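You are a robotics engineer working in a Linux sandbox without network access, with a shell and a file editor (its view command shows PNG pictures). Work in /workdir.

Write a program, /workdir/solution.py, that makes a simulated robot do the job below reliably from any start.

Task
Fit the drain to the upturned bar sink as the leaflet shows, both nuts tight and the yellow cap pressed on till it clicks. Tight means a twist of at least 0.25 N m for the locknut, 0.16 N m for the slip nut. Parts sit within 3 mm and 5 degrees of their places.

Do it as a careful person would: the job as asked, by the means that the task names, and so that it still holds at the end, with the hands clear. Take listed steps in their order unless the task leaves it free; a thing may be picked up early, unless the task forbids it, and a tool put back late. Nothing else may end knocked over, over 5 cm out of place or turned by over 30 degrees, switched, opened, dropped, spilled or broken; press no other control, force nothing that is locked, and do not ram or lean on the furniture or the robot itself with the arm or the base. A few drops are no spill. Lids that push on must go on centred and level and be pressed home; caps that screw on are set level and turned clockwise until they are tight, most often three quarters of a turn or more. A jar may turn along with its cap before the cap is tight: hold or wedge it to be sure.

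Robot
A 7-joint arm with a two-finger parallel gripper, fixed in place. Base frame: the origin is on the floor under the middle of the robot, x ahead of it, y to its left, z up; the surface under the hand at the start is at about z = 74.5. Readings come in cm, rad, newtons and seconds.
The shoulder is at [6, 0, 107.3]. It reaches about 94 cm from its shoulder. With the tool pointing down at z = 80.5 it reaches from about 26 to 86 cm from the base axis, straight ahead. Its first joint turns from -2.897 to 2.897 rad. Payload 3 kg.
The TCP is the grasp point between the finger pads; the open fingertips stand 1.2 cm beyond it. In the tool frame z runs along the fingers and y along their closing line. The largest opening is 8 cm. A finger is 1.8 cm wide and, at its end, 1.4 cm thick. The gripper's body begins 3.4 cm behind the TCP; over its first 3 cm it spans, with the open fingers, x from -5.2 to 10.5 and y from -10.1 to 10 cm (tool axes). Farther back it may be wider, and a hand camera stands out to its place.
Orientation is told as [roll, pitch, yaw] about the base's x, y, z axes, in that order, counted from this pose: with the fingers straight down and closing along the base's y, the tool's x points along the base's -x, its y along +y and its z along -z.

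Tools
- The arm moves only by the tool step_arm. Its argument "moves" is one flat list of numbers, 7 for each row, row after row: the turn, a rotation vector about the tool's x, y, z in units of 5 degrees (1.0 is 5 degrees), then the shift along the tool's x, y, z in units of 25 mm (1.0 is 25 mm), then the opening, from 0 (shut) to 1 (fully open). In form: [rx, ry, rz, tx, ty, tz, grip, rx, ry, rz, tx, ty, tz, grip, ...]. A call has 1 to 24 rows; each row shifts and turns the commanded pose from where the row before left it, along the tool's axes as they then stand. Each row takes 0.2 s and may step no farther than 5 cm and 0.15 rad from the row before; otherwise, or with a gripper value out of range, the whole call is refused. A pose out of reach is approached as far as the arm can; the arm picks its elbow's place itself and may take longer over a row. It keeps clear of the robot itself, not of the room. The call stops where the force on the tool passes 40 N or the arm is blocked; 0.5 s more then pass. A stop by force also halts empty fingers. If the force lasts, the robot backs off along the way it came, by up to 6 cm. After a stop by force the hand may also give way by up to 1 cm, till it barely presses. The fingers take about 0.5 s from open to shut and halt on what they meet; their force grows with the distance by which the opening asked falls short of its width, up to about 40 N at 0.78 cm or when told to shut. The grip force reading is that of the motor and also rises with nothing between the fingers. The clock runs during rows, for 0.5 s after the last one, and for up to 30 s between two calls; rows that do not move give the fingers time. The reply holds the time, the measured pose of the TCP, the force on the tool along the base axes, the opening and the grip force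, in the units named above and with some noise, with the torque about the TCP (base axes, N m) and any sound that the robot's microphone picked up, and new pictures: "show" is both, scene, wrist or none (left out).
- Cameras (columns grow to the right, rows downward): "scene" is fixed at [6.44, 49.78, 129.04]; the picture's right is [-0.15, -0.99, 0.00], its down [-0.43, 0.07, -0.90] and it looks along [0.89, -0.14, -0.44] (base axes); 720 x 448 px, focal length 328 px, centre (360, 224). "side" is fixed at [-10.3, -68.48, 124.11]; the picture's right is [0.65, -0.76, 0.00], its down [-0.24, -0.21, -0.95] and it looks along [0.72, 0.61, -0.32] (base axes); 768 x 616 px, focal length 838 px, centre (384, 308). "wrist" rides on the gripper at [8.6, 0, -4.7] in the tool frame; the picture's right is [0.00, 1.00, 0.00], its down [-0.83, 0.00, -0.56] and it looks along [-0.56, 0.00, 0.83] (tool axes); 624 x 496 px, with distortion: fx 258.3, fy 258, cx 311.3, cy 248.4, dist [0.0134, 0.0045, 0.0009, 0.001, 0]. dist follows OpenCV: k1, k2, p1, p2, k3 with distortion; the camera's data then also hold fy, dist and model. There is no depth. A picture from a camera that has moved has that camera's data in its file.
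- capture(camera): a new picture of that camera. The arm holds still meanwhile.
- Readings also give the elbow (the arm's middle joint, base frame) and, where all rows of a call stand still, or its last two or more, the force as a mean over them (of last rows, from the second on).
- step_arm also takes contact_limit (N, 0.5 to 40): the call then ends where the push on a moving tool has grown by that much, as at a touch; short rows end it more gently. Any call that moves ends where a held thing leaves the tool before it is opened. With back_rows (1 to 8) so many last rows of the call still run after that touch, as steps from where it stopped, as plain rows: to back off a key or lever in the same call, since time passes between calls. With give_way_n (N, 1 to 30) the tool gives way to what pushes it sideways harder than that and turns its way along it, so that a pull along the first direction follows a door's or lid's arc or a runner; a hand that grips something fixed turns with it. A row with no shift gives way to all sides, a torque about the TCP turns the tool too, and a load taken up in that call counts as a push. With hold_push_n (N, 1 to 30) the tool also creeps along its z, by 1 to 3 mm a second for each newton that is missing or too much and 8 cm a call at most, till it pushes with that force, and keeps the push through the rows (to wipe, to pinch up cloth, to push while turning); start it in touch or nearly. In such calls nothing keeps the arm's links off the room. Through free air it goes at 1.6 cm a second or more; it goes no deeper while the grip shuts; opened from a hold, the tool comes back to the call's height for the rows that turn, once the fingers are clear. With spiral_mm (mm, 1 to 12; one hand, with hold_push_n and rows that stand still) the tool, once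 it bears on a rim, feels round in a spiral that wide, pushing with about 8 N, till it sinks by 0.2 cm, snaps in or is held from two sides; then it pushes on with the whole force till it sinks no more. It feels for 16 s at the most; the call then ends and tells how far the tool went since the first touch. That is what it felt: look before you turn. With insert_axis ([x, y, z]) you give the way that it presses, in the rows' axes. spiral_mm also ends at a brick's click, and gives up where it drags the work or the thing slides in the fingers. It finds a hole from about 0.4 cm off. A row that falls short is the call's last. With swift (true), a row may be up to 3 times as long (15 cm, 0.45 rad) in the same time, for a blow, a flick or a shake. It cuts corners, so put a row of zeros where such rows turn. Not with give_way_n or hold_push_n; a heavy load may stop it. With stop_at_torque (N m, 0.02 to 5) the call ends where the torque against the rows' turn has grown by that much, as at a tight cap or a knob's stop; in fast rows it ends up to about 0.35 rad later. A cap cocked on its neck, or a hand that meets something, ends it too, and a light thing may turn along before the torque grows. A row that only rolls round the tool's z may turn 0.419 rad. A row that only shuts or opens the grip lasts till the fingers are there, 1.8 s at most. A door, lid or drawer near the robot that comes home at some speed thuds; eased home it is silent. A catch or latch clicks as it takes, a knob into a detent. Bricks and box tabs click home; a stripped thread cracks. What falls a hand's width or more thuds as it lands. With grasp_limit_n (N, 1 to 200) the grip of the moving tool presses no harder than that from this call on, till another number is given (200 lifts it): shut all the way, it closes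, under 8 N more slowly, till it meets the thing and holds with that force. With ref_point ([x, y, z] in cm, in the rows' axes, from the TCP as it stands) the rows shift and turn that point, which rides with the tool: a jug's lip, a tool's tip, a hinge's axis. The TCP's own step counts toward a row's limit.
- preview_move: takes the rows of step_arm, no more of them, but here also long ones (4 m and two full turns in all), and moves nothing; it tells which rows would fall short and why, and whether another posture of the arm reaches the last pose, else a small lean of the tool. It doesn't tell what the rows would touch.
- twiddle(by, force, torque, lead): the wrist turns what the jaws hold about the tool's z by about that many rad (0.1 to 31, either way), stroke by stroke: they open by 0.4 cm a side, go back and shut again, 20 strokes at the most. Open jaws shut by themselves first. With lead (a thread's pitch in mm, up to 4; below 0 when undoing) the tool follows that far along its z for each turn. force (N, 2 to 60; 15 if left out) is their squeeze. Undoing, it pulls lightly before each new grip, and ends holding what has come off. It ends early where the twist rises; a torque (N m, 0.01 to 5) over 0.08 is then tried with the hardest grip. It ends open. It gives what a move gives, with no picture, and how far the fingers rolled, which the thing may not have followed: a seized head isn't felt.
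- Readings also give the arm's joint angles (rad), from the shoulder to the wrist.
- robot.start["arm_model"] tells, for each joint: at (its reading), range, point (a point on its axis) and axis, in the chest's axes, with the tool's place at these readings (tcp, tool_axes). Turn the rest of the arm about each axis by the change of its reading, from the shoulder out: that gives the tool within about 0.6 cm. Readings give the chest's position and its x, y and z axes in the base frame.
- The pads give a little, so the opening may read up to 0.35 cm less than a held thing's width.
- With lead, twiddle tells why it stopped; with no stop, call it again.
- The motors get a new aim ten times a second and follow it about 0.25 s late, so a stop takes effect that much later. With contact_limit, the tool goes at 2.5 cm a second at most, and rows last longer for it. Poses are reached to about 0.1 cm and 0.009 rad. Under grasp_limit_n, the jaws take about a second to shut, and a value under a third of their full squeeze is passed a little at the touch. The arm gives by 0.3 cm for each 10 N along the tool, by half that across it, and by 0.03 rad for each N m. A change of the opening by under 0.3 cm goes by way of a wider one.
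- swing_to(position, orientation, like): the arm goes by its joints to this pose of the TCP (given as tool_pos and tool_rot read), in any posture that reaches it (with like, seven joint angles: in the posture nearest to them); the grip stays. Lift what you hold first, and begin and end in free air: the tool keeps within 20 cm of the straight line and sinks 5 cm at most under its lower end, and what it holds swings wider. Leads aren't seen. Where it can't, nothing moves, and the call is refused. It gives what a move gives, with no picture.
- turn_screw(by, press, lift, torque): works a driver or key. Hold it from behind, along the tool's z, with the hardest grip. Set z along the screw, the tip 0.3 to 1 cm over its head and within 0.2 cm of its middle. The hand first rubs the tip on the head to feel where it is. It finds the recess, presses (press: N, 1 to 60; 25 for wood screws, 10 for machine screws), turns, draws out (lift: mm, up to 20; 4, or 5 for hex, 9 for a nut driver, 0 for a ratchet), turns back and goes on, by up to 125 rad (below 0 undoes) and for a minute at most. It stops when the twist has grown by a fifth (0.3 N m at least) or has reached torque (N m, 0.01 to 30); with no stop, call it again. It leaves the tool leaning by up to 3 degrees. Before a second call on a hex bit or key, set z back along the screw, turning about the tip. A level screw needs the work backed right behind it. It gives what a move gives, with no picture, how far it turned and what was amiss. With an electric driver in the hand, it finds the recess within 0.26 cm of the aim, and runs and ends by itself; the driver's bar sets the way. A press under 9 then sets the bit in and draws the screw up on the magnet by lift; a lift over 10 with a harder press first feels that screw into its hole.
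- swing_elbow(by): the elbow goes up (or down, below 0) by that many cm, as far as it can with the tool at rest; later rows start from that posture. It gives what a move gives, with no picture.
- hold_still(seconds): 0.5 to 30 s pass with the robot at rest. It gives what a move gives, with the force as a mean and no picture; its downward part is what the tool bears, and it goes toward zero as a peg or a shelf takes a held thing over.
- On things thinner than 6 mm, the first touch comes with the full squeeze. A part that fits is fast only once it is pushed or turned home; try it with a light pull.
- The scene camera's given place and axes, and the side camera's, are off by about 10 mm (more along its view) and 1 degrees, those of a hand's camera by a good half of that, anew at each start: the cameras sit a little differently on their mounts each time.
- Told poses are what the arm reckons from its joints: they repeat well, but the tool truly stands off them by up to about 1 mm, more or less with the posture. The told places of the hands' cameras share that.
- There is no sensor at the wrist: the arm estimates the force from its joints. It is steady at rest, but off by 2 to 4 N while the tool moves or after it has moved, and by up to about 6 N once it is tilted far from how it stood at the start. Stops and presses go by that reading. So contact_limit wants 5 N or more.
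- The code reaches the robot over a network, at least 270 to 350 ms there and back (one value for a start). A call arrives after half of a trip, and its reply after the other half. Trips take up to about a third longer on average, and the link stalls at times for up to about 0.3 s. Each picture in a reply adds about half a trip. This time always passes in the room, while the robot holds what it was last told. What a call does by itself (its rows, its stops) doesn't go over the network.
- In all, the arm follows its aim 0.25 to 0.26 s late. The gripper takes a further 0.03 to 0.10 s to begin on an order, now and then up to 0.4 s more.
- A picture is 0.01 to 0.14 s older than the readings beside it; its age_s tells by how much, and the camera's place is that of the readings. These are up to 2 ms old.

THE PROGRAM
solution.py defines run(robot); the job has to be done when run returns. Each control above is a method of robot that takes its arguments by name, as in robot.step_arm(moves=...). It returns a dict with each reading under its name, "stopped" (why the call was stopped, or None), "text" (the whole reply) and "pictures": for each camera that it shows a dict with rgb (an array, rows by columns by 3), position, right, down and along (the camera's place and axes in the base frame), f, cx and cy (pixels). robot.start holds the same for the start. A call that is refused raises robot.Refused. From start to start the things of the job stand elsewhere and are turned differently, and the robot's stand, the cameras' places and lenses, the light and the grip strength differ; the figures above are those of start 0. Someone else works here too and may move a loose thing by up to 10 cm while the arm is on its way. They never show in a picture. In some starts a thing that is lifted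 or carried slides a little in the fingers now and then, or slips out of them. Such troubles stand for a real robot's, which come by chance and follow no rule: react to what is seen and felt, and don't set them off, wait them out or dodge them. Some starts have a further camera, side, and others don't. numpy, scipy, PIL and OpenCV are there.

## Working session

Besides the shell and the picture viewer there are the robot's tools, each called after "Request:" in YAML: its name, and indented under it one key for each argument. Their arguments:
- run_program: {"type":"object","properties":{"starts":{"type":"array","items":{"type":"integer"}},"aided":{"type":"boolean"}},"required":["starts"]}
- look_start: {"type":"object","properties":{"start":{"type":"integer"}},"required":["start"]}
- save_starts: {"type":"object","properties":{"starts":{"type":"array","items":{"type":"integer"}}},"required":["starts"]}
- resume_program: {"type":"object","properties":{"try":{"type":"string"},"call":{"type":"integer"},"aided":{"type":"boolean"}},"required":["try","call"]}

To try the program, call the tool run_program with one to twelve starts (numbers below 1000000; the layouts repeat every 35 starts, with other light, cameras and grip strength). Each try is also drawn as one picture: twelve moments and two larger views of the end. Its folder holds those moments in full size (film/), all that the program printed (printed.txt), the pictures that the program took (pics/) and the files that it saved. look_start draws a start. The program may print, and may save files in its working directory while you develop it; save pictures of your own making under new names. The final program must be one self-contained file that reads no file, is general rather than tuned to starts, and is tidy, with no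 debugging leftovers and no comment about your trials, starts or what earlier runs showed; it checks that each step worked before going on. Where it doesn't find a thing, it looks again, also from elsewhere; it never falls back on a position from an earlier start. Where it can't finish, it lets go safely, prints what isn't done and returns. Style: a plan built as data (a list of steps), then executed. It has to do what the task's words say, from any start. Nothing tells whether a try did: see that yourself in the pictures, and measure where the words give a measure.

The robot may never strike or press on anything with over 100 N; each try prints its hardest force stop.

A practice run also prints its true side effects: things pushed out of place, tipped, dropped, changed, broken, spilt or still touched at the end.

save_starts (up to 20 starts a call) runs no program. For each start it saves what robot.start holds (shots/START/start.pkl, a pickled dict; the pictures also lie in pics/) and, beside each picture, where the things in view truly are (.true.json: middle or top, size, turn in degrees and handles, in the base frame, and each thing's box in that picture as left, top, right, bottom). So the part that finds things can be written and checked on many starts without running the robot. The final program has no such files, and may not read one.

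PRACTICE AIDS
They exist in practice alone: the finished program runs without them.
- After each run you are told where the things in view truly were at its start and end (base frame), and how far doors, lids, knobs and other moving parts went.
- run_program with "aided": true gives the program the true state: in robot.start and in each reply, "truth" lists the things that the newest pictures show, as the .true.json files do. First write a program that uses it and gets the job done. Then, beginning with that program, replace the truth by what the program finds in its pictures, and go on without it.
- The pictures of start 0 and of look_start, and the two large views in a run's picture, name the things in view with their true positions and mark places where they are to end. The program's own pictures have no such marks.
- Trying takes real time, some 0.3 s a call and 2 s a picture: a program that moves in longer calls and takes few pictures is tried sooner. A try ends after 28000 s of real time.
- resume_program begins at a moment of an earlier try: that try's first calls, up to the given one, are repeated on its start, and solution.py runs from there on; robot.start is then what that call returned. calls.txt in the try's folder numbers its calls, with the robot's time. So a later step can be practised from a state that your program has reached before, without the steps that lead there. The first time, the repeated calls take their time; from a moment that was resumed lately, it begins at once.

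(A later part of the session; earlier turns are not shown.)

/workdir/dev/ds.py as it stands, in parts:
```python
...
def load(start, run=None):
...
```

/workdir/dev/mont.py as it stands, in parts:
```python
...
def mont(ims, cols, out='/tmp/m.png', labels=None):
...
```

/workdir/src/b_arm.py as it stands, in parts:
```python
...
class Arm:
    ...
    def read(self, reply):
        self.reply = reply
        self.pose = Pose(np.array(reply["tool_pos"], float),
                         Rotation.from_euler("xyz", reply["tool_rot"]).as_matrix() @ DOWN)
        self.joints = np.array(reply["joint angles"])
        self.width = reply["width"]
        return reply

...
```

```bash
cd /workdir; cat src/c_room.py src/d_view.py src/e_shape.py
```

```text
# ---------------------------------------------------------------- what the hand must keep clear of

@dataclass(frozen=True)
class Block:
    """A box, rounded about its own z axis."""
    pose: Pose
    half: tuple
    rounding: float = 0.0

    def distance(self, points):
        d = np.abs((points - self.pose.p) @ self.pose.R) - self.half
        dx, dy = d[:, 0] + self.rounding, d[:, 1] + self.rounding
        side = (np.hypot(np.maximum(dx, 0), np.maximum(dy, 0))
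                + np.minimum(np.maximum(dx, dy), 0) - self.rounding)
        return (np.hypot(np.maximum(side, 0), np.maximum(d[:, 2], 0))
                + np.minimum(np.maximum(side, d[:, 2]), 0))


PEGS = ((-7.5, 19.0), (2.0, 19.0))       # in the jig's frame, whose origin is under the drain


class Room:
    """The table, the jig with the sink, the leaflet and the parts seen so far."""

    def __init__(self, jig):
        self.jig = jig
        self.stack = DRAIN               # the top of what has been fitted
        self.parts = {}                  # part -> its pose, for those that lie about

    def stand(self, u, v, half_u, half_v, top, rounding=0.0):
        middle = Pose(np.array([u, v, (TABLE + top) / 2]))
        return Block(self.jig @ middle, (half_u, half_v, (top - TABLE) / 2), rounding)

    def supports(self):
        return [self.stand(0, 0, 13.5, 31, BOARD), self.stand(0, 0, 13.0, 13.0, BOARD + 1.2),
                self.stand(0, 0, 10.6, 10.6, SINK, 3.5), self.stand(0, 0, 3.6, 3.6, BOSS, 3.6),
                *(self.stand(u, v, 2.6, 2.6, PEG, 2.6) for u, v in PEGS)]

    def obstacles(self, but=None):
        leaflet = Pose(np.array([26.0, 33.0, 87.5]), turn(deg(20) * Y))
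        return [self.stand(0, 0, 2.4, 2.4, self.stack, 2.4), Block(self.jig @ leaflet, (7.0, 22.0, 14.5)),
                *(Block(pose @ Pose(Z * part.height / 2), (part.radius, part.radius, part.height / 2), part.radius)
                  for part, pose in self.parts.items() if part is not but)]

    def ground(self, points):
        """The height of what would carry a thing at each of these places."""
        points = np.c_[points[:, :2], np.full(len(points), TABLE + 0.5)]
        heights = np.full(len(points), TABLE)
        for block in self.supports():
            top = block.pose.p[2] + block.half[2]
            heights = np.where(block.distance(points) < 0, np.maximum(heights, top), heights)
        return heights

    def distance(self, points, blocks):
        return np.min([points[:, 2] - TABLE] + [block.distance(points) for block in blocks], 0)

    def clearance(self, tool, width, but=None):
        """How far the hand stays from everything, less 0.5 for all but the fingers."""
        blocks = self.supports() + self.obstacles(but)
        fingers = self.distance(tool(finger_points(width).reshape(-1, 3)), blocks).min()
        return min(fingers, self.distance(tool(HAND), blocks).min() - 0.5)

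    def in_sight(self, eye, points):
        """Which of the points the sink does not hide from the eye."""
        sink, seen = self.supports()[2], np.ones(len(points), bool)
        for share in np.linspace(0.04, 0.6, 12):
            seen &= sink.distance(points + share * (eye - points)) > 0
        return seen


# ---------------------------------------------------------------- pictures

BINS = 12                                # directions in which edges are told apart


def camera_pose(picture):
    axes = np.array([picture["right"], picture["down"], picture["along"]], float).T
    return Pose(np.array(picture["position"], float), Rotation.from_matrix(axes).as_matrix())


def sample(image, pixels):
    """The image's values at fractional pixels (column, row), of any shape."""
    flat = pixels.reshape(-1, 2).astype(np.float32)
    padded = np.zeros((-(-len(flat) // 4096) * 4096, 2), np.float32)
    padded[:len(flat)] = flat
    values = cv2.remap(image, padded.reshape(-1, 4096, 2), None, cv2.INTER_LINEAR, borderMode=cv2.BORDER_REPLICATE)
    return values.reshape(len(padded), -1)[:len(flat)].reshape(pixels.shape[:-1] + image.shape[2:])


class View:
    """A picture of the wrist camera, with its lens, its place and its edges."""

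    def __init__(self, picture, tool, width, trim):
        self.picture, self.tool, self.trim = picture, tool, trim
        self.told = camera_pose(picture)
        self.rgb = np.ascontiguousarray(picture["rgb"])
        self.size = np.array(self.rgb.shape[1::-1])
        tones = np.sqrt(self.rgb.astype(np.float32) + 8)
        r, g, b = cv2.split(cv2.GaussianBlur(tones, (0, 0), 0.8))
        self.tones = cv2.merge([(r + g + b) / 3, 1.2 * (r - g), 1.2 * (g - b)])
        free = np.full(self.rgb.shape[:2], 1, np.uint8)
        for finger in finger_points(width):
            outline = cv2.convexHull(self.project(tool(finger)).astype(np.int32))
            cv2.fillConvexPoly(free, outline, 0)
        free[[0, -1]] = free[:, [0, -1]] = 0
        self.free = cv2.erode(free, np.ones((7, 7), np.uint8)).astype(bool)
        self.maps = {}

    @property
    def eye(self):
        return self.told @ Pose(self.trim[:3], turn(self.trim[3:6]))

    def project(self, points):
        eye, lens = self.eye, self.picture
        local = (points - eye.p) @ eye.R
        depth = np.maximum(local[..., 2], 0.3)
        x, y = np.clip(local[..., 0] / depth, -3, 3), np.clip(local[..., 1] / depth, -3, 3)
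        k1, k2, p1, p2, k3 = lens["dist"]
        r2 = x * x + y * y
        radial = 1 + r2 * (k1 + r2 * (k2 + r2 * k3))
        u = x * radial + 2 * p1 * x * y + p2 * (r2 + 2 * x * x)
        v = y * radial + p1 * (r2 + 2 * y * y) + 2 * p2 * x * y
        return np.stack([lens["f"] * u + lens["cx"], lens["fy"] * v + lens["cy"]], -1)

    def cells(self, pixels):
        """Row and column indices of pixels, held inside the picture."""
        whole = np.clip(np.rint(pixels), 0, self.size - 1).astype(int)
        return whole[..., 1], whole[..., 0]

    def edges(self, slack):
        """For each direction: how clear an edge there is within slack pixels, 0 to 1."""
        if slack not in self.maps:
            gx, gy = (cv2.Sobel(self.tones, cv2.CV_32F, *order, scale=1 / 8) for order in ((1, 0), (0, 1)))
            xx, xy, yy = (gx * gx).sum(2), (gx * gy).sum(2), (gy * gy).sum(2)
            strength = np.sqrt(np.hypot(xx - yy, 2 * xy))
            clear = strength ** 2 / (strength ** 2 + 0.12 ** 2)
            doubled = np.arctan2(2 * xy, xx - yy)
            disc = cv2.getStructuringElement(cv2.MORPH_ELLIPSE, (2 * slack + 1,) * 2)
            layers = []
            for k in range(BINS):
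                layer = clear * np.maximum(np.cos(doubled - math.tau * k / BINS), 0) ** 3
                layer = cv2.GaussianBlur(cv2.dilate(layer, disc), (0, 0), 0.4 + 0.6 * slack)
                layers.append(layer - 0.6 * cv2.blur(layer, (31, 31)))
            self.maps[slack] = np.array(layers, np.float16)
        return self.maps[slack]


# ---------------------------------------------------------------- shapes and how they look

def circle(radius, z, spacing):
    a = np.linspace(0, math.tau, max(12, round(math.tau * radius / spacing)), endpoint=False)
    return (np.c_[radius * np.cos(a), radius * np.sin(a), np.full(len(a), z)],
            np.c_[-np.sin(a), np.cos(a), np.zeros(len(a))])


def segment(a, b, spacing):
    a, b = np.array(a, float), np.array(b, float)
    n = max(1, round(norm(b - a) / spacing))
    return a + (b - a) * ((np.arange(n) + 0.5) / n)[:, None], np.tile(unit(b - a), (n, 1))


def polygon(corners):
    return tuple(zip(corners, corners[1:] + corners[:1]))


def rectangle(u0, u1, v0, v1, z):
    return polygon([(u0, v0, z), (u1, v0, z), (u1, v1, z), (u0, v1, z)])


def hexagon(flats, z):
    r = flats / math.sqrt(3)
    return polygon([(r * math.cos(deg(a)), r * math.sin(deg(a)), z) for a in range(0, 360, 60)])


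@dataclass(frozen=True, eq=False)
class Shape:
    """A thing round its z axis, by the edges that it shows in a picture."""
    rims: tuple = ()                     # circles: radius, height
    walls: tuple = ()                    # cylinders, seen by their flanks: radius, from, to
    lines: tuple = ()                    # straight edges: from, to
    solids: tuple = ()                   # tubes that hide what is behind: inner, outer, from, to

    def __add__(self, other):
        return Shape(self.rims + other.rims, self.walls + other.walls,
                     self.lines + other.lines, self.solids + other.solids)

    def outline(self, eyes, spacing):
        """For each of n eyes: m points on the edges, their directions, and which are seen."""
        fixed = [circle(*rim, spacing) for rim in self.rims] + [segment(*line, spacing) for line in self.lines]
        points, along = ([np.tile(np.vstack(part), (len(eyes), 1, 1))] for part in zip(*fixed))
        bearing, distance = np.arctan2(eyes[:, 1], eyes[:, 0]), np.hypot(eyes[:, 0], eyes[:, 1])
        shown = [np.ones(points[0].shape[:2], bool)]
        for radius, low, high in self.walls:
            flank = segment(Z * low, Z * high, 1.3 * spacing)[0]
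            for side in (-1, 1):
                a = bearing + side * np.arccos(radius / np.maximum(distance, radius))
                points.append(radius * np.c_[np.cos(a), np.sin(a), 0 * a][:, None] + flank)
                along.append(np.tile(Z, points[-1].shape[:2] + (1,)))
                shown.append(np.repeat(distance[:, None] > radius + 0.15 * np.abs(eyes[:, 2:]), len(flank), 1))
        points = np.concatenate(points, 1)
        return points, np.concatenate(along, 1), np.concatenate(shown, 1) & ~self.hides(points, eyes)

    def hides(self, points, eyes):
        rays = eyes[:, None] - points
        rise = np.where(np.abs(rays[..., 2]) < 1e-6, 1e-6, rays[..., 2])
        a = (rays[..., :2] ** 2).sum(-1) + 1e-9
        b = (rays[..., :2] * points[..., :2]).sum(-1)
        c = (points[..., :2] ** 2).sum(-1)
        hidden = np.zeros(points.shape[:2], bool)
        for inner, outer, low, high in self.solids:
            t0, t1 = (low + 0.03 - points[..., 2]) / rise, (high - 0.03 - points[..., 2]) / rise
            t0, t1 = np.maximum(np.minimum(t0, t1), 0), np.minimum(np.maximum(t0, t1), 1)
            near, start, end = (a * t * t + 2 * b * t + c for t in (np.clip(-b / a, t0, t1), t0, t1))
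            hidden |= (t1 > t0) & (near < (outer - 0.04) ** 2) & (np.maximum(start, end) > (inner + 0.04) ** 2)
        return hidden


def drawn(view, shape, places, turns, spacing):
    """The shape's edges in a view, for n poses: points, pixels, their normals, which are seen."""
    eyes = np.einsum("ni,nij->nj", view.eye.p - places, turns)
    points, along, seen = shape.outline(eyes, spacing)
    world = points @ turns.transpose(0, 2, 1) + places[:, None]
    pixels = view.project(world)
    along = view.project(world + 0.02 * along @ turns.transpose(0, 2, 1)) - pixels
    normals = along[..., ::-1] * [-1, 1] / (np.linalg.norm(along, axis=-1, keepdims=True) + 1e-9)
    return points, pixels, normals, seen & view.free[view.cells(pixels)]


def support(views, shape, places, turns, slack, spacing):
    """How well the pictures bear out the shape's edges, for each of n poses; about 0 to 0.8."""
    total, count = np.zeros(len(places)), np.zeros(len(places))
    for view in views:
        _, pixels, normals, seen = drawn(view, shape, places, turns, spacing)
        bins = np.rint(np.arctan2(normals[..., 1], normals[..., 0]) * BINS / math.pi).astype(int) % BINS
        total += (view.edges(slack)[(bins, *view.cells(pixels))] * seen).sum(1, dtype=np.float32)
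        count += seen.sum(1)
    return total / (count + 3 / spacing)


def nearest_edges(view, pixels, normals, reach):
    """How far along each normal the picture's edge lies, and how clear it is."""
    steps = np.arange(-reach - 1, reach + 1.01, 0.5)
    line = pixels[:, None] + steps[:, None] * normals[:, None]
    beside = (normals[:, ::-1] * [-1, 1])[:, None]
    profile = sum(sample(view.tones, line + k * beside) for k in (-1, 0, 1)) / 3
    slope = np.linalg.norm(profile[:, 2:] - profile[:, :-2], axis=-1)
    before, here, after = slope[:, :-2], slope[:, 1:-1], slope[:, 2:]
    clear = here ** 2 / (here ** 2 + 0.12 ** 2) * ((here >= before) & (here > after))
    best = np.argmax(clear * here ** 0.3 * np.exp(-(steps[2:-2] / reach) ** 2), 1)
    before, here, after, clear = (v[np.arange(len(best)), best] for v in (before, here, after, clear))
    return steps[2:-2][best] + 0.25 * (before - after) / np.minimum(before - 2 * here + after, -1e-6), clear


def refine(views, scene, spread, reaches=(5, 3, 3, 2, 2, 2)):
    """Least squares on the edges.  scene(x) gives the shapes with their poses for the
    unknowns x, which are about 0 with the given spread.  Returns x and the share of
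    the edges that were found in their places."""
    spread = np.array(spread, float)
    x = np.zeros(len(spread))
    for reach in reaches:
        marks, offsets, clears = [], [], []
        for k, (shape, pose) in enumerate(scene(x)):
            for view in views:
                *all_of, seen = drawn(view, shape, pose.p[None], pose.R[None], 0.2)
                points, pixels, normals = (v[seen] for v in all_of)
                if len(points):
                    offset, clear = nearest_edges(view, pixels, normals, reach)
                    marks.append((k, view, points, pixels, normals))
                    offsets.append(offset)
                    clears.append(clear)
        if not marks:
            return x, 0.0
        offset, clear = np.concatenate(offsets), np.concatenate(clears)
        columns = []
        for small in np.eye(len(x)) * 1e-3:
            moved = scene(x + small)
            columns.append(np.concatenate([((view.project(moved[k][1](points)) - pixels) * normals).sum(1) / 1e-3
                                           for k, view, points, pixels, normals in marks]))
        jacobian, step = np.array(columns).T, np.zeros(len(x))
        for scale in (reach / 2, reach / 3, reach / 4, reach / 4):
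            weighted = jacobian.T * (0.3 * clear / (1 + ((offset - jacobian @ step) / scale) ** 2))
            step = np.linalg.solve(weighted @ jacobian + np.diag(spread ** -2), weighted @ offset - x / spread ** 2)
        x = x + step
    scene(x)
    return x, float(np.mean(clear * (np.abs(offset - jacobian @ step) < 1.0)))


# The sink, from the middle of its bottom: two pads, the label and the foot of the boss.
MARKINGS = Shape(rims=((3.7, 0.0),),
                 lines=(rectangle(-4.8, 4.8, 4.5, 6.8, 0.05) + rectangle(-4.8, 4.8, -6.8, -4.5, 0.05)
                        + rectangle(-6.4, -4.7, -3.4, 3.4, 0.0)))
BARE_DRAIN = Shape(rims=((1.3, 3.98), (1.93, 3.95), (1.95, 2.2), (2.35, 2.2), (2.35, 0.4)),
                   walls=((1.95, 2.2, 3.9), (2.35, 0.4, 2.2)),
                   solids=((1.3, 1.95, 2.2, 3.98), (1.3, 2.35, 0.0, 2.2)))
```

```bash
cd /workdir; cat dev/survey.py dev/ds.py dev/vis.py dev/harness.py dev/lay.py dev/mont.py
```

```text
import json
LOG = []
def run(robot):
    arm = Arm(robot); ch = arm.chain; T = {}
    w = robot.start['pictures']['wrist']
    mount = arm.pose.inverse @ Pose(np.array(w['position']), np.array([w['right'], w['down'], w['along']]).T)
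    def shot(tag):
        r = robot.capture(camera='wrist'); pic = dict(r['pictures']['wrist']); rgb = pic.pop('rgb')
        for t in r['truth']: T[t['name']] = t
        LOG.append(dict(tag=tag, pic=pic, truth=r['truth'], tool=(arm.pose.p, arm.pose.R), width=arm.width, q=arm.joints, png=cv2.imencode('.png', rgb[..., ::-1])[1]))
    room = None
    def route(goal, q):
        def leg(a, b, qa, qb):
            n = max(1, math.ceil(norm(b.p - a.p) / 4.5), math.ceil(np.abs(qb - qa).sum() / 0.1))
            ea = rotvec(ch.forward(qa)[0].R.T @ a.R); eb = rotvec(ch.forward(qb)[0].R.T @ b.R)
            pts = [Pose(a.p + (b.p - a.p) * k / n, ch.forward(qa + (qb - qa) * k / n)[0].R @ turn(ea + (eb - ea) * k / n)) for k in range(1, n + 1)]
            out, last = [], a
            for p, nx in zip(pts, pts[1:] + [None]):
                if nx is None or norm(nx.p - last.p) > 4.5 or norm(rotvec(last.R.T @ nx.R)) > 0.14:
                    out += last.towards(p); last = p
            return out
        for h in (0, 95, 102, 108, 114):
            a = arm.pose.at_height(max(h, arm.pose.p[2])); b = goal.at_height(max(h, goal.p[2]))
            path = arm.pose.towards(a) + leg(a, b, arm.joints, q) + b.towards(goal)
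            if room is None or min(room.clearance(p, 8) for p in path) > 1.0: break
        return path
    def travel(goal, q):
        for k in range(3):
            try: arm.follow(route(goal, q))
            except Setback as e:
                if 'short' not in str(e): raise
            if norm(arm.pose.p - goal.p) < 1.0: break
            say('short', arm.reply['text'].split('\n')[-1][:200], goal.p.round(1), arm.pose.p, q.round(2), arm.joints)
        say('ERR', (arm.pose.p - goal.p).round(2), 'dq', (arm.joints - q).round(2))
    def view(tag, target, d, prev, want=None, off=(0, 0), tilts=(0, 17, 34, 50), yaws=range(-105, 200, 30), steep=40):
        c = []
        b = ch.bearing(target)
        for yaw in yaws:
            for tilt in tilts:
                R = turn(Z * (b + deg(yaw))) @ DOWN @ turn(Y * deg(tilt))
                ray = R @ mount.R @ unit([off[0], off[1], 1])
                eye = target - d * ray
                tool = Pose(eye - R @ mount.p, R)
                if angle(ray, -Z) > deg(steep): continue
                if room.clearance(tool, 8) < 2.0 or not room.in_sight(eye, target[None] + Z * 0.3)[0]: continue
                cost = 0.12 * norm(rotvec(arm.pose.R.T @ R))
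                if want is not None: cost += 2 * angle(ray, want)
                if prev: cost -= min(min(angle(ray, p) for p in prev), deg(40)) * 2
                c.append((cost, tool, ray))
        for cost, tool, ray in sorted(c, key=lambda x: x[0]):
            q = ch.solve(tool, 0.15)
            if q is not None and room.distance(ch.links(q), room.supports() + room.obstacles()).min() > 7:
                travel(tool, q); shot(tag); prev.append(ray); return
        say('no view', tag)
    try:
        for az in (25, -15, 65)[::1 if ch.bearing(arm.pose.p) < 0.4 else -1]:
            g = Pose(np.array([6 + 40 * math.cos(deg(az)), 40 * math.sin(deg(az)), 118]), turn(Z * deg(az)) @ DOWN)
            travel(g, ch.solve(g)); shot('wide')
        t = T['rubber gasket']; Rj = turn(Z * deg(t['yaw'] + 90)); c = np.array(t['centre']) - Rj @ [-7.5, 19, 0]; room = Room(Pose(np.array([c[0], c[1], 0]), Rj))
        class P:
            def __init__(s, r, h): s.radius, s.height = r, h
        t = T.get('tailpiece')
        if t: room.parts[P(4.5 if t['tilt'] > 45 else 2, t['foot_top_z'][1] - t['foot_top_z'][0])] = Pose(np.array([*t['centre'][:2], t['foot_top_z'][0]]))
        D = np.array([c[0], c[1], 89.0])
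        for yaw, tilt, d, off in ((-90, 0, 14, (0, 0.2)), (-90, 34, 22, (0.4, -0.3)), (0, 34, 14, (-0.4, 0)), (0, 0, 24, (0.3, 0)), (0, -15, 15, (0, 0)), (90, 0, 14, (0.3, -0.3)), (90, 34, 22, (-0.4, -0.3)), (180, 0, 20, (-0.3, 0.1)), (180, 45, 14, (0, 0))):
            view('calib', D, d, [], off=off, tilts=(tilt,), yaws=(yaw,), steep=70)
        for u, v in ((-15, 32), (2, 28), (-21, 12), (-21, -12), (-14, -32), (6, -29)):
            p = room.jig([u, v, BOARD]); view('survey', p, 32, [], want=-Z)
        for name in ('test cap', 'slip nut', 'tailpiece', 'flanged washer', 'locknut', 'friction ring', 'rubber gasket'):
            if name not in T: say('unseen', name); continue
            prev = []
            for k in range(2 if name in ('friction ring', 'rubber gasket') else 3):
                view(name, np.array(T[name]['centre']), 19 if name == 'tailpiece' else 16, prev)
    except Setback as e: say('SETBACK', e)
    pickle.dump(LOG, open('log.pkl', 'wb'))
import pickle,glob,cv2,numpy as np
def load(start, run=None):
    fs=sorted(glob.glob(f'/workdir/runs/{run or "02[5-9]"}_start{start}/log.pkl'))
    L=pickle.load(open(fs[-1],'rb'))
    for e in L:
        e['bgr']=cv2.imdecode(e['png'],1); e['pic']['rgb']=e['bgr'][...,::-1].copy()
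    T={}
    for e in L:
        for t in e['truth']: T[t['name']]=t
    return L,T
import sys,os; sys.path.insert(0,'/workdir/dev')
import glob
for f in sorted(glob.glob('/workdir/src/[a-z]_*.py')): exec(compile(open(f).read(),f,'exec'))
from ds import load; from mont import mont
STARTS=[0,1,2,3,4,5,6,8,9,12,13,14,16,18,20,22,26,28,29,30,31,32,33]
def views(L,tag,trim): return [View(e['pic'],Pose(*e['tool']),e['width'],trim) for e in L if e['tag']==tag]
def jig_of(T):
    t=T['rubber gasket']; R=turn(Z*deg(t['yaw']+90)); c=(np.array(t['centre'])-R@[-7.5,19,0]+np.array(T['friction ring']['centre'])-R@[2,19,0])/2
    if 'bar sink' in T: c=(c+T['bar sink']['centre'])/2
    return Pose(np.array([c[0],c[1],0]),R)
def rect(v,frame,z,half,res):
    g=grid(np.arange(-half,half,res),np.arange(-half,half,res)); n=int(round(len(g)**.5))
    return sample(v.rgb,v.project(frame(np.c_[g,np.full(len(g),z)])).reshape(n,n,2))[...,::-1].copy()
def overlay(v,items,half=None,scale=4,centre=None):
    if half is None: x0=y0=0; im=v.rgb[...,::-1]
    else:
        c=v.project(items[0][1].p if centre is None else centre).astype(int); x0,y0=c-half
        im=cv2.getRectSubPix(np.ascontiguousarray(v.rgb[...,::-1]),(2*half+1,2*half+1),(float(c[0]),float(c[1])))
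    im=cv2.resize(im,None,fx=scale,fy=scale,interpolation=cv2.INTER_CUBIC)
    for shape,pose in items:
        _,px,_,seen=drawn(v,shape,pose.p[None],pose.R[None],0.3)
        for p in px[seen]: cv2.circle(im,tuple(((p-[x0,y0]+.5)*scale-.5).round().astype(int).tolist()),1,(0,255,0),-1)
    return im
def moved(pose,x,h=0):
    return pose.turned(x[3:6],pose(Z*h)).shifted(x[:3])
def calib0(L,T,shape):
    trim=np.zeros(6); V=views(L,'calib',trim); S=jig_of(T).at_height(SINK)
    def scene(x):
        trim[:]=x[4:]; return [(shape,Pose(S.p+x[:3],turn(Z*x[3])@S.R))]
    x,q=refine(V,scene,[.5,.5,.5,.05,.5,.5,.5,.01,.01,.01],(16,12,9,7,5,4,3,3,2,2,2))
    return V,trim,scene(x)[0][1],x,q
def edge_stats(V,shape,pose,acc):
    "per-edge least squares sums for (dr,dz)"
    for name,sub in [(('rim',i),Shape(rims=(r,),solids=shape.solids)) for i,r in enumerate(shape.rims)]+[(('wall',i),Shape(rims=((1e-3,99),),walls=(r,),solids=shape.solids)) for i,r in enumerate(shape.walls)]+[(('line',i),Shape(lines=(r,),solids=shape.solids)) for i,r in enumerate(shape.lines)]:
        for v in V:
            P,px,n,seen=drawn(v,sub,pose.p[None],pose.R[None],0.2); seen&=P[...,2]<50; P,px,n=P[seen],px[seen],n[seen]
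            if not len(P): continue
            o,c=nearest_edges(v,px,n,3)
            if name[0]=='line': rad=np.tile(np.cross(unit(np.subtract(*sub.lines[0][::-1])),Z),(len(P),1))
            else: rad=P*[1,1,0]/np.hypot(P[:,0],P[:,1])[:,None]
            J=np.c_[((v.project(pose(P+1e-3*rad))-px)*n).sum(1),((v.project(pose(P+1e-3*Z))-px)*n).sum(1)]/1e-3
            acc.setdefault(name,[]).append(np.c_[J,o,c])
def edge_report(shape,acc):
    for name,rows in acc.items():
        A=np.vstack(rows); J,o,c=A[:,:2],A[:,2],A[:,3]; s=np.zeros(2)
        for i in range(8): W=J.T*(c/(1+((o-J@s)/.5)**2)); s=np.linalg.solve(W@J+np.eye(2)*len(o)*.3,W@o)
        print(name,np.round(getattr(shape,name[0]+'s')[name[1]],2).tolist(),'n',len(o),'dr,dz',s.round(3),'found %.2f'%np.mean(c*(abs(o-J@s)<1)))

import os, pickle, time
OUT = open('out.txt', 'w', buffering=1)
def say(*a): print(*a, file=OUT)
def truth(r, name):
    for t in r.get('truth', []):
        if t['name'] == name: return t
import json,glob,pickle,numpy as np
def layout(i):
    T={}
    for f in sorted(glob.glob(f'/workdir/shots/{i}/pics/*.true.json')):
        d=json.load(open(f))
        d=d if isinstance(d,list) else d.get('things',d)
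        for t in d: T[t['name']]=t
    return T
if __name__=='__main__':
    for i in range(35):
        T=layout(i); s=pickle.load(open(f'/workdir/shots/{i}/start.pkl','rb'))
        print(i,'tcp',s['tool_pos'],np.round(s['tool_rot'],2),list(s['pictures']))
        print('   ',' | '.join(f"{k.split()[0][:5]} {t['centre'][0]:.0f},{t['centre'][1]:.0f},{t['centre'][2]:.1f} t{t['tilt']:.0f}" for k,t in T.items() if 'centre' in t))
import sys, cv2, numpy as np
def mont(ims, cols, out='/tmp/m.png', labels=None):
    h = max(i.shape[0] for i in ims); w = max(i.shape[1] for i in ims)
    rows = (len(ims) + cols - 1) // cols
    M = np.zeros((rows * h, cols * w, 3), np.uint8)
    for k, i in enumerate(ims):
        i = i.copy()
        if i.ndim == 2: i = cv2.cvtColor(i, cv2.COLOR_GRAY2BGR)
        if labels: cv2.putText(i, str(labels[k]), (3, 13), 0, 0.45, (0, 0, 0), 3); cv2.putText(i, str(labels[k]), (3, 13), 0, 0.45, (0, 255, 255), 1)
        M[k // cols * h:k // cols * h + i.shape[0], k % cols * w:k % cols * w + i.shape[1]] = i
    cv2.imwrite(out, M)
if __name__ == '__main__':
    cols = int(sys.argv[1]); sc = float(sys.argv[2]); fs = sys.argv[3:]
    mont([cv2.resize(cv2.imread(f), None, fx=sc, fy=sc, interpolation=cv2.INTER_AREA if sc < 1 else cv2.INTER_CUBIC) for f in fs], cols, labels=[f.split('/')[-1] for f in fs])
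```

```bash
cd /workdir; cat dev/base.py; cat dev/e9.py; cat dev/e8.py; cat dev/o
```

```text
import math, pickle, time
import numpy as np
import cv2
from scipy.spatial.transform import Rotation as Rot

DOWN = np.diag([-1.0, 1.0, -1.0])
def rv(v): return Rot.from_rotvec(np.asarray(v, float)).as_matrix()
def rz(a): return rv([0, 0, a])
def ry(a): return rv([0, a, 0])
def rx(a): return rv([a, 0, 0])
def logr(R): return Rot.from_matrix(R).as_rotvec()
def pose_of(r): return np.array(r['tool_pos'], float), Rot.from_euler('xyz', r['tool_rot']).as_matrix() @ DOWN
rad = math.radians
LOG = []
OUT = open('out.txt', 'w', buffering=1)
def say(*a): print(*a, file=OUT)
class Arm:
    def __init__(s, robot):
        s.robot = robot; s.r = robot.start; s.p, s.R = pose_of(s.r); s.g = 1.0; s.n = 0
    def note(s, r, tag=''):
        s.r = r; s.n += 1
        extra = [l for l in r['text'].split('\n') if not l.startswith(('time', 'tool_', 'ft_force', 'wrist_t', 'width', 'grasp_f', 'joint an', 'elbow', 'chest', 'joints allow', 'stops so far', 'mean force'))]
        extra = [l.replace('the force on the tool changed by as much as was asked; the commanded pose now lies on the row\'s line, as far along as the tool got', 'TOUCH') for l in extra]
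        if tag or extra: say(f"[{s.n}] {tag} t={r['time']} p={r['tool_pos']} rot={r['tool_rot']} F={r['ft_force']} T={r['wrist_torque']} w={r['width']} gf={r['grasp_force']}", *extra)
        return r
    def rows(s, p0, R0, p1, R1, g, step=4.5, turn=0.14):
        w = logr(R0.T @ R1)
        n = max(1, math.ceil(np.linalg.norm(p1 - p0) / step), math.ceil(np.linalg.norm(w) / turn))
        out = []
        for i in range(n):
            Ri = R0 @ rv(w * i / n)
            out.append([*(w / n / rad(5)), *(Ri.T @ (p1 - p0) / n / 2.5), g])
        return out
    def go(s, p=None, R=None, g=None, step=4.5, turn=0.14, still=0, tag='', **kw):
        p0, R0 = pose_of(s.r)
        p = s.p if p is None else np.array(p, float); R = s.R if R is None else R
        if g is not None: s.g = g
        rows = s.rows(p0, R0, p, R, s.g, step, turn) + [[0] * 6 + [s.g]] * still
        while rows:
            part, rows = rows[:24], rows[24:]
            r = s.note(s.robot.step_arm(moves=[float(x) for row in part for x in row], **kw), tag)
            if r['stopped']: break
        s.p, s.R = p, R
        if r['stopped']: s.p, s.R = pose_of(r)
        return r
    def shot(s, tag='', cam='wrist'):
        r = s.robot.capture(camera=cam)
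        LOG.append((tag, r)); s.n += 1
        return r
    def save(s):
        pickle.dump(LOG, open('log.pkl', 'wb'))
def truth(r, name):
    for t in r.get('truth', []):
        if t['name'] == name: return t

def tt(a, name):
    t = truth(a.shot(name), name)
    say('   TRUTH', name, t and (t['centre'], t['yaw'], t['tilt'], t['foot_top_z']))
    return t
def fix(a, n=2):
    for i in range(n): a.go()
class Stop(Exception): pass
def need(c, m):
    if not c: say('ABORT', m); raise Stop
def where(a, name, xy, R, z=95):
    a.go([*a.p[:2], max(a.p[2], z)]); a.go([*xy, z], R)
    t = tt(a, name); c = np.array(t['centre'])
    if np.linalg.norm(c[:2] - xy) > 1: return where(a, name, c[:2], R, z)
    return t, c

def run(robot):
    a = Arm(robot)
    try: seq(a, robot)
    except Stop: pass
    a.save()
def side(az, pitch):
    """tool pointing horizontally along azimuth az, pitched down, camera up"""
    z = np.array([math.cos(az) * math.cos(pitch), math.sin(az) * math.cos(pitch), -math.sin(pitch)])
    y = np.array([math.sin(az), -math.cos(az), 0])
    return np.column_stack([np.cross(y, z), y, z])
def rpy(R): return [float(v) for v in Rot.from_matrix(R @ DOWN).as_euler('xyz')]
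def orbit(a, c, ang, n=None, dz=0.0, g=None, tag='', **kw):
    """turn the hand about the vertical through c"""
    if g is not None: a.g = g
    n = n or max(1, math.ceil(abs(ang) / 0.14))
    p, R = pose_of(a.r); c = np.array([c[0], c[1], 0.0]); rows = []
    for i in range(n):
        Q = rz(ang / n); p1 = c + Q @ (p - c) + [0, 0, dz / n]
        rows += [*(R.T @ [0, 0, ang / n] / rad(5)), *(R.T @ (p1 - p) / 2.5), a.g]
        p, R = p1, Q @ R
    r = a.note(a.robot.step_arm(moves=[float(x) for x in rows], **kw), tag)
    a.p, a.R = pose_of(r)
    return r
import os
def rel(a, d, n=1, still=0, tag='', **kw):
    p, R = pose_of(a.r)
    rows = [0, 0, 0, *(R.T @ np.array(d, float) / n / 2.5), a.g] * n + [0, 0, 0, 0, 0, 0, a.g] * still
    r = a.note(a.robot.step_arm(moves=[float(x) for x in rows], **kw), tag); a.p = pose_of(r)[0]
    return r
def seq(a, robot):
    k = int(os.getcwd().split('start')[-1]) // 35
    R = rz(rad(-90)) @ DOWN
    name, c0 = 'rubber gasket', np.array([59.5, 12]); c1 = np.array([62., 19.5])
    off = np.array([-2.62, 0])
    a.go([*a.p[:2], 110], R); t, c = where(a, name, c0, R); c = c[:2]; a.go(g=0.2)
    for i in range(8):
        v = (k + i) % 2
        if np.linalg.norm(c - c0) < 0.5 and t['tilt'] < 4:
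            a.go([*c + off, 78.3], R)
            for j in range(3):
                r = rel(a, [0, 0, -0.9], 6, contact_limit=7)
                if r['tool_pos'][2] < 77.93: break
            rel(a, [0, 0, -0.05]); a.g = 0.045; r = rel(a, [0, 0, 0], 1, 3, grasp_limit_n=200)
            r = rel(a, [0, 0, 0.4], 2); r = rel(a, [0, 3.9, 0], 4); w = r['width']; r = rel(a, [0, 0, -0.5], 2)
            a.go(g=0.2, still=2); t = truth(a.shot(), name); say('RES hop', w, t['centre'], t['tilt'], t['foot_top_z'])
            c = np.array(t['centre'][:2])
        if t['tilt'] < 4 or np.linalg.norm(c - c0 - [0, 3.9]) > 1: return
        Rt = rx(rad(-11)) @ R
        a.go([*c + off, 77.6], Rt)
        r = a.go([*c + off, 76.6], step=0.2, contact_limit=7); rel(a, [0, 0, 0.05])
        a.g = 0.04 if v else 0; r = rel(a, [0, 0, 0], 1, 5, grasp_limit_n=200 if v else 15)
        s = f"V{v} touch {r['tool_pos'][2]} w {r['width']} gf {r['grasp_force']}"
        r = rel(a, [0, 0, 1.5], 3); w = [r['width']]; a.go(R=R); t = truth(a.shot(), name); s += f" dz {t['centre'][2] - a.r['tool_pos'][2]:.2f} tilt {t['tilt']}"
        for p in [[*c1 + off, 90], [52, 22, 81], [64, 22, 82], [52, 22, 81], [*c0 + off, 80]]:
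            if r['stopped']: break
            r = a.go(p); w.append(r['width'])
        ok = not r['stopped'] and w[-1] > 0.45
        t = truth(a.shot(), name); s += f" dz {t['centre'][2] - a.r['tool_pos'][2]:.2f} tilt {t['tilt']}"
        say('RES', 'ok' if ok else 'BAD', s, w)
        if not r['stopped']:
            a.go(a.p + [*(c0 - t['centre'][:2]), 0]); a.go([*a.p[:2], 77.95], step=0.5)
        a.go(g=0.2, still=3); a.go([*a.p[:2], 82])
        t = truth(a.shot(), name)
        if t is None: return
        c = np.array(t['centre'][:2]); say('RES back', t['centre'], t['tilt'])
import os
def seq(a, robot):
    k = int(os.getcwd().split('start')[-1]) // 35
    mag = [0.15, 0.15, 0.25, 0.25, 0.25, 0.25][k % 6]; ang = rad([0, 90, 0, 90, 180, 270][k % 6])
    e = mag * np.array([math.cos(ang), math.sin(ang)]); say('OFFSET', e)
    D = np.array([67., -7.])
    def align(name, ref='bar sink'):
        fix(a, 1); s = a.shot(); t = truth(s, name); b = truth(s, ref)
        d = np.array(b['centre'][:2]) if b else D
        off = d - t['centre'][:2] + e
        say('   align', name, t['centre'], t['tilt'], d)
        a.go(a.p + [*off, 0]); fix(a, 1)
    def down(z, lim=6):
        a.go([*a.p[:2], z], step=0.2, contact_limit=lim, tag='down')
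    R = rz(rad(-90)) @ DOWN
    name, c = 'rubber gasket', np.array([59.5, 12])
    off = np.array([-2.62, 0])
    a.go([*a.p[:2], 110], R); t, c = where(a, name, c, R); c = c[:2]; a.go(g=0.2)
    a.go([*c + off, 78.5]); fix(a, 1)
    a.go([*c + off, 77.3], step=0.2, contact_limit=6)
    r = a.go(g=0, still=5, grasp_limit_n=10); need(r['width'] > 0.3, 'grip')
    a.go([*c + off, 80], step=0.5)
    a.go([*c + off, 95]); a.go([*D + off, 95]); a.go([*D + off, 92], step=1); align(name)
    down(90.6)
    a.go(g=0.2, still=3); a.go([*a.p[:2], 95]); a.go([*D, 95], g=0.9); tt(a, name)
    name, xy = 'friction ring', [69, 12]
    t, c = where(a, name, xy, R); xy = c[:2]
    a.go([*xy, 80]); a.go([*xy, 77.3], step=1); fix(a, 1)
    r = a.go(g=0, grasp_limit_n=10, still=6); need(r['width'] > 5.5, 'grip')
    a.go([*xy, 80], step=1)
    a.go([*xy, 95]); a.go([*D, 95]); a.go([*D, 91.5], step=1); align(name)
    down(87.6); tt(a, name)
    a.go(g=0.9, still=3); a.go([*D, 95]); tt(a, name)
    name = 'locknut'
    t, c = where(a, name, [46.9, 5.1], DOWN); xy = c[:2]
    R = rz(rad((t['yaw'] + 90 + 30) % 60 - 30)) @ DOWN
    a.go([*xy, 80], R, g=1); a.go([*xy, t['foot_top_z'][0] + 1.35], step=1); fix(a, 1)
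    r = a.go(g=0, grasp_limit_n=20, still=6); need(r['width'] > 5.5, 'grip')
    a.go([*xy, 95]); a.go([*D, 95]); a.go([*D, 92], step=1); align(name)
    down(87.6); tt(a, name)
    a.go(g=1, still=3); tt(a, name); a.go([*D, a.p[2]]); fix(a, 1)
    for k in range(6):
        r = a.note(robot.twiddle(by=6.28, force=15, torque=0.5, lead=2.0), 'twiddle'); tt(a, name)
        if 'tight' in r['text'] or 'twist' in r['text']: break
    a.p, a.R = pose_of(a.r); a.go(g=1, still=2); a.go([*a.p[:2], 95]); tt(a, 'bar sink')
    name = 'flanged washer'; R = rz(rad(-30)) @ DOWN
    t, c = where(a, name, [67.6, -35.8], R); xy = c[:2]
    a.go([*xy, 88], g=0.6); a.go([*xy, 80]); a.go([*xy, t['foot_top_z'][0] + 1.5], step=1); fix(a, 1)
    r = a.go(g=0, grasp_limit_n=10, still=6); need(r['width'] > 2, 'grip')
    a.go([*xy, 95]); a.go([*D, 95]); a.go([*D, 92.5], step=1); align(name)
    down(90.6); tt(a, name)
    a.go(g=0.6, still=3); a.go([*D, 95]); tt(a, name)
    name = 'tailpiece'
    t, c = where(a, name, [75.2, -37.3], R); xy = c[:2]
    a.go([*xy, 86], g=0.7); a.go([*xy, t['foot_top_z'][1] - 1.7], step=1); fix(a, 1)
    r = a.go(g=0, grasp_limit_n=15, still=6); need(r['width'] > 2, 'grip')
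    a.go([*xy, 101]); a.go([*D, 101]); a.go([*D, 99], step=1); align(name)
    down(96.5); tt(a, name)
    a.go(g=0.7, still=3); a.go([*D, 104]); tt(a, name)
    name = 'slip nut'
    t, c = where(a, name, [50.3, -21.1], rz(rad(-45)) @ DOWN, 104); xy = c[:2]
    a.go([*xy, 80], g=0.85); a.go([*xy, t['foot_top_z'][0] + 1.6], step=1); fix(a, 1)
    r = a.go(g=0, grasp_limit_n=10, still=6); need(r['width'] > 4, 'grip')
    a.go([*xy, 103]); a.go([*D, 103]); a.go([*D, 101], step=1); align(name, 'tailpiece')
    a.go([*a.p[:2], 97], step=0.2, contact_limit=6, tag='down'); down(94.5); tt(a, name)
    a.go(g=0.85, still=3); a.go([*D, 104]); tt(a, name); tt(a, 'tailpiece')
    name = 'test cap'
    t, c = where(a, name, [59.3, -37.2], R, 104); xy = c[:2]
    a.go([*xy, 80], g=0.75); a.go([*xy, t['foot_top_z'][0] + 1.5], step=1); fix(a, 1)
    r = a.go(g=0, grasp_limit_n=15, still=6); need(r['width'] > 3.5, 'grip')
    a.go([*xy, 103]); r = a.go([*D, 103]);  need(r['width'] > 3.5, 'grip'); a.go([*D, 101], step=1); align(name, 'tailpiece')
    down(97.5); tt(a, name)
    a.go(g=0.75, still=3); a.go([*D, 104]); tt(a, name)
#!/bin/bash
date; d=$(ls -d /workdir/runs/* | tail -1); echo $d; cut -c1-${1:-420} $d/out.txt
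```

View /workdir/start0/pics/000_scene.png

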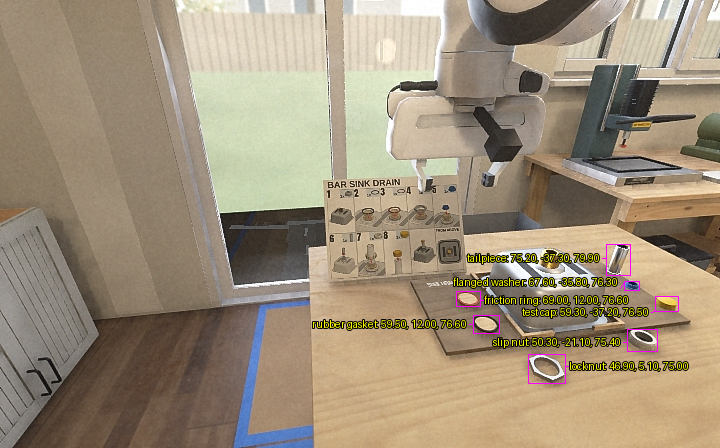

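```bash
cd /workdir; cat > /tmp/t.py <<'E'
exec(open('/workdir/dev/vis.py').read())
L,T=load(3)
print([e['tag'] for e in L])
mont([cv2.resize(e['bgr'],None,fx=.55,fy=.55,interpolation=cv2.INTER_AREA) for e in L[:20]],5,labels=[e['tag'] for e in L[:20]])
for k,t in T.items(): print(k,t)
E
python3 /tmp/t.py
```

```text
['wide', 'wide', 'wide', 'calib', 'calib', 'calib', 'calib', 'calib', 'calib', 'calib', 'calib', 'survey', 'survey', 'survey', 'survey', 'survey', 'survey', 'test cap', 'test cap', 'test cap', 'slip nut', 'slip nut', 'slip nut', 'tailpiece', 'tailpiece', 'tailpiece', 'flanged washer', 'flanged washer', 'flanged washer', 'locknut', 'locknut', 'locknut', 'friction ring', 'friction ring', 'rubber gasket', 'rubber gasket']
rubber gasket {'name': 'rubber gasket', 'centre': [33.6, 57.6, 76.6], 'size': [5.8, 5.8, 0.3], 'yaw': -45.0, 'tilt': 0, 'foot_top_z': [76.5, 76.8]}
friction ring {'name': 'friction ring', 'centre': [40.3, 64.3, 76.6], 'size': [5.8, 5.8, 0.2], 'yaw': -45.0, 'tilt': 0, 'foot_top_z': [76.5, 76.7]}
flanged washer {'name': 'flanged washer', 'centre': [64.1, 36.3, 76.3], 'size': [3.3, 3.3, 1.2], 'yaw': 137.0, 'tilt': 0, 'foot_top_z': [75.7, 76.8]}
tailpiece {'name': 'tailpiece', 'centre': [59.2, 19.6, 78.7], 'size': [3.7, 3.7, 8.5], 'yaw': 25.0, 'tilt': 0, 'foot_top_z': [74.5, 83.0]}
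locknut {'name': 'locknut', 'centre': [28.9, 70.2, 76.2], 'size': [5.7, 6.6, 1.0], 'yaw': 41.0, 'tilt': 21, 'foot_top_z': [74.4, 77.9]}
slip nut {'name': 'slip nut', 'centre': [81.4, 40.9, 76.2], 'size': [4.8, 4.8, 1.8], 'yaw': 107.0, 'tilt': 22, 'foot_top_z': [74.2, 78.3]}
test cap {'name': 'test cap', 'centre': [69.1, 27.9, 76.5], 'size': [3.9, 3.9, 1.7], 'yaw': 93.0, 'tilt': 0, 'foot_top_z': [75.7, 77.4]}
bar sink {'name': 'bar sink', 'centre': [52.3, 49.5, 82.9], 'size': [24.0, 24.0, 14.4], 'yaw': -45.0, 'tilt': 0, 'foot_top_z': [75.7, 90.1]}
sink jig board {'name': 'sink jig board', 'centre': [52.3, 49.5, 75.7], 'size': [62.0, 27.0, 2.4], 'yaw': -45.0, 'tilt': 0, 'foot_top_z': [74.5, 76.9]}
drawer jig board {'name': 'drawer jig board', 'centre': [50.6, 47.7, 54.8], 'size': [80.0, 33.6, 2.6], 'yaw': -45.0, 'tilt': 0, 'foot_top_z': [53.5, 56.1]}
drain leaflet {'name': 'drain leaflet', 'centre': [50.5, 90.6, 87.8], 'size': [42.0, 19.3, 26.5], 'yaw': -46.0, 'tilt': 0, 'foot_top_z': [74.5, 101.0]}
cabinet leg {'name': 'cabinet leg', 'centre': [57.1, 24.6, 44.1], 'size': [3.3, 3.3, 6.8], 'yaw': -45.0, 'tilt': 0, 'foot_top_z': [40.7, 47.5]}
short toe board {'name': 'short toe board', 'centre': [76.4, 21.9, 44.7], 'size': [30.5, 1.2, 8.0], 'yaw': 45.0, 'tilt': 0, 'foot_top_z': [40.7, 48.7]}
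screw foot {'name': 'screw foot', 'centre': [62.6, 19.1, 42.6], 'size': [4.7, 4.6, 3.3], 'yaw': -45.0, 'tilt': 0, 'foot_top_z': [41.0, 44.3]}
leg socket {'name': 'leg socket', 'centre': [20.9, 61.2, 42.7], 'size': [5.2, 5.1, 3.7], 'yaw': -45.0, 'tilt': 0, 'foot_top_z': [40.9, 44.6]}
```

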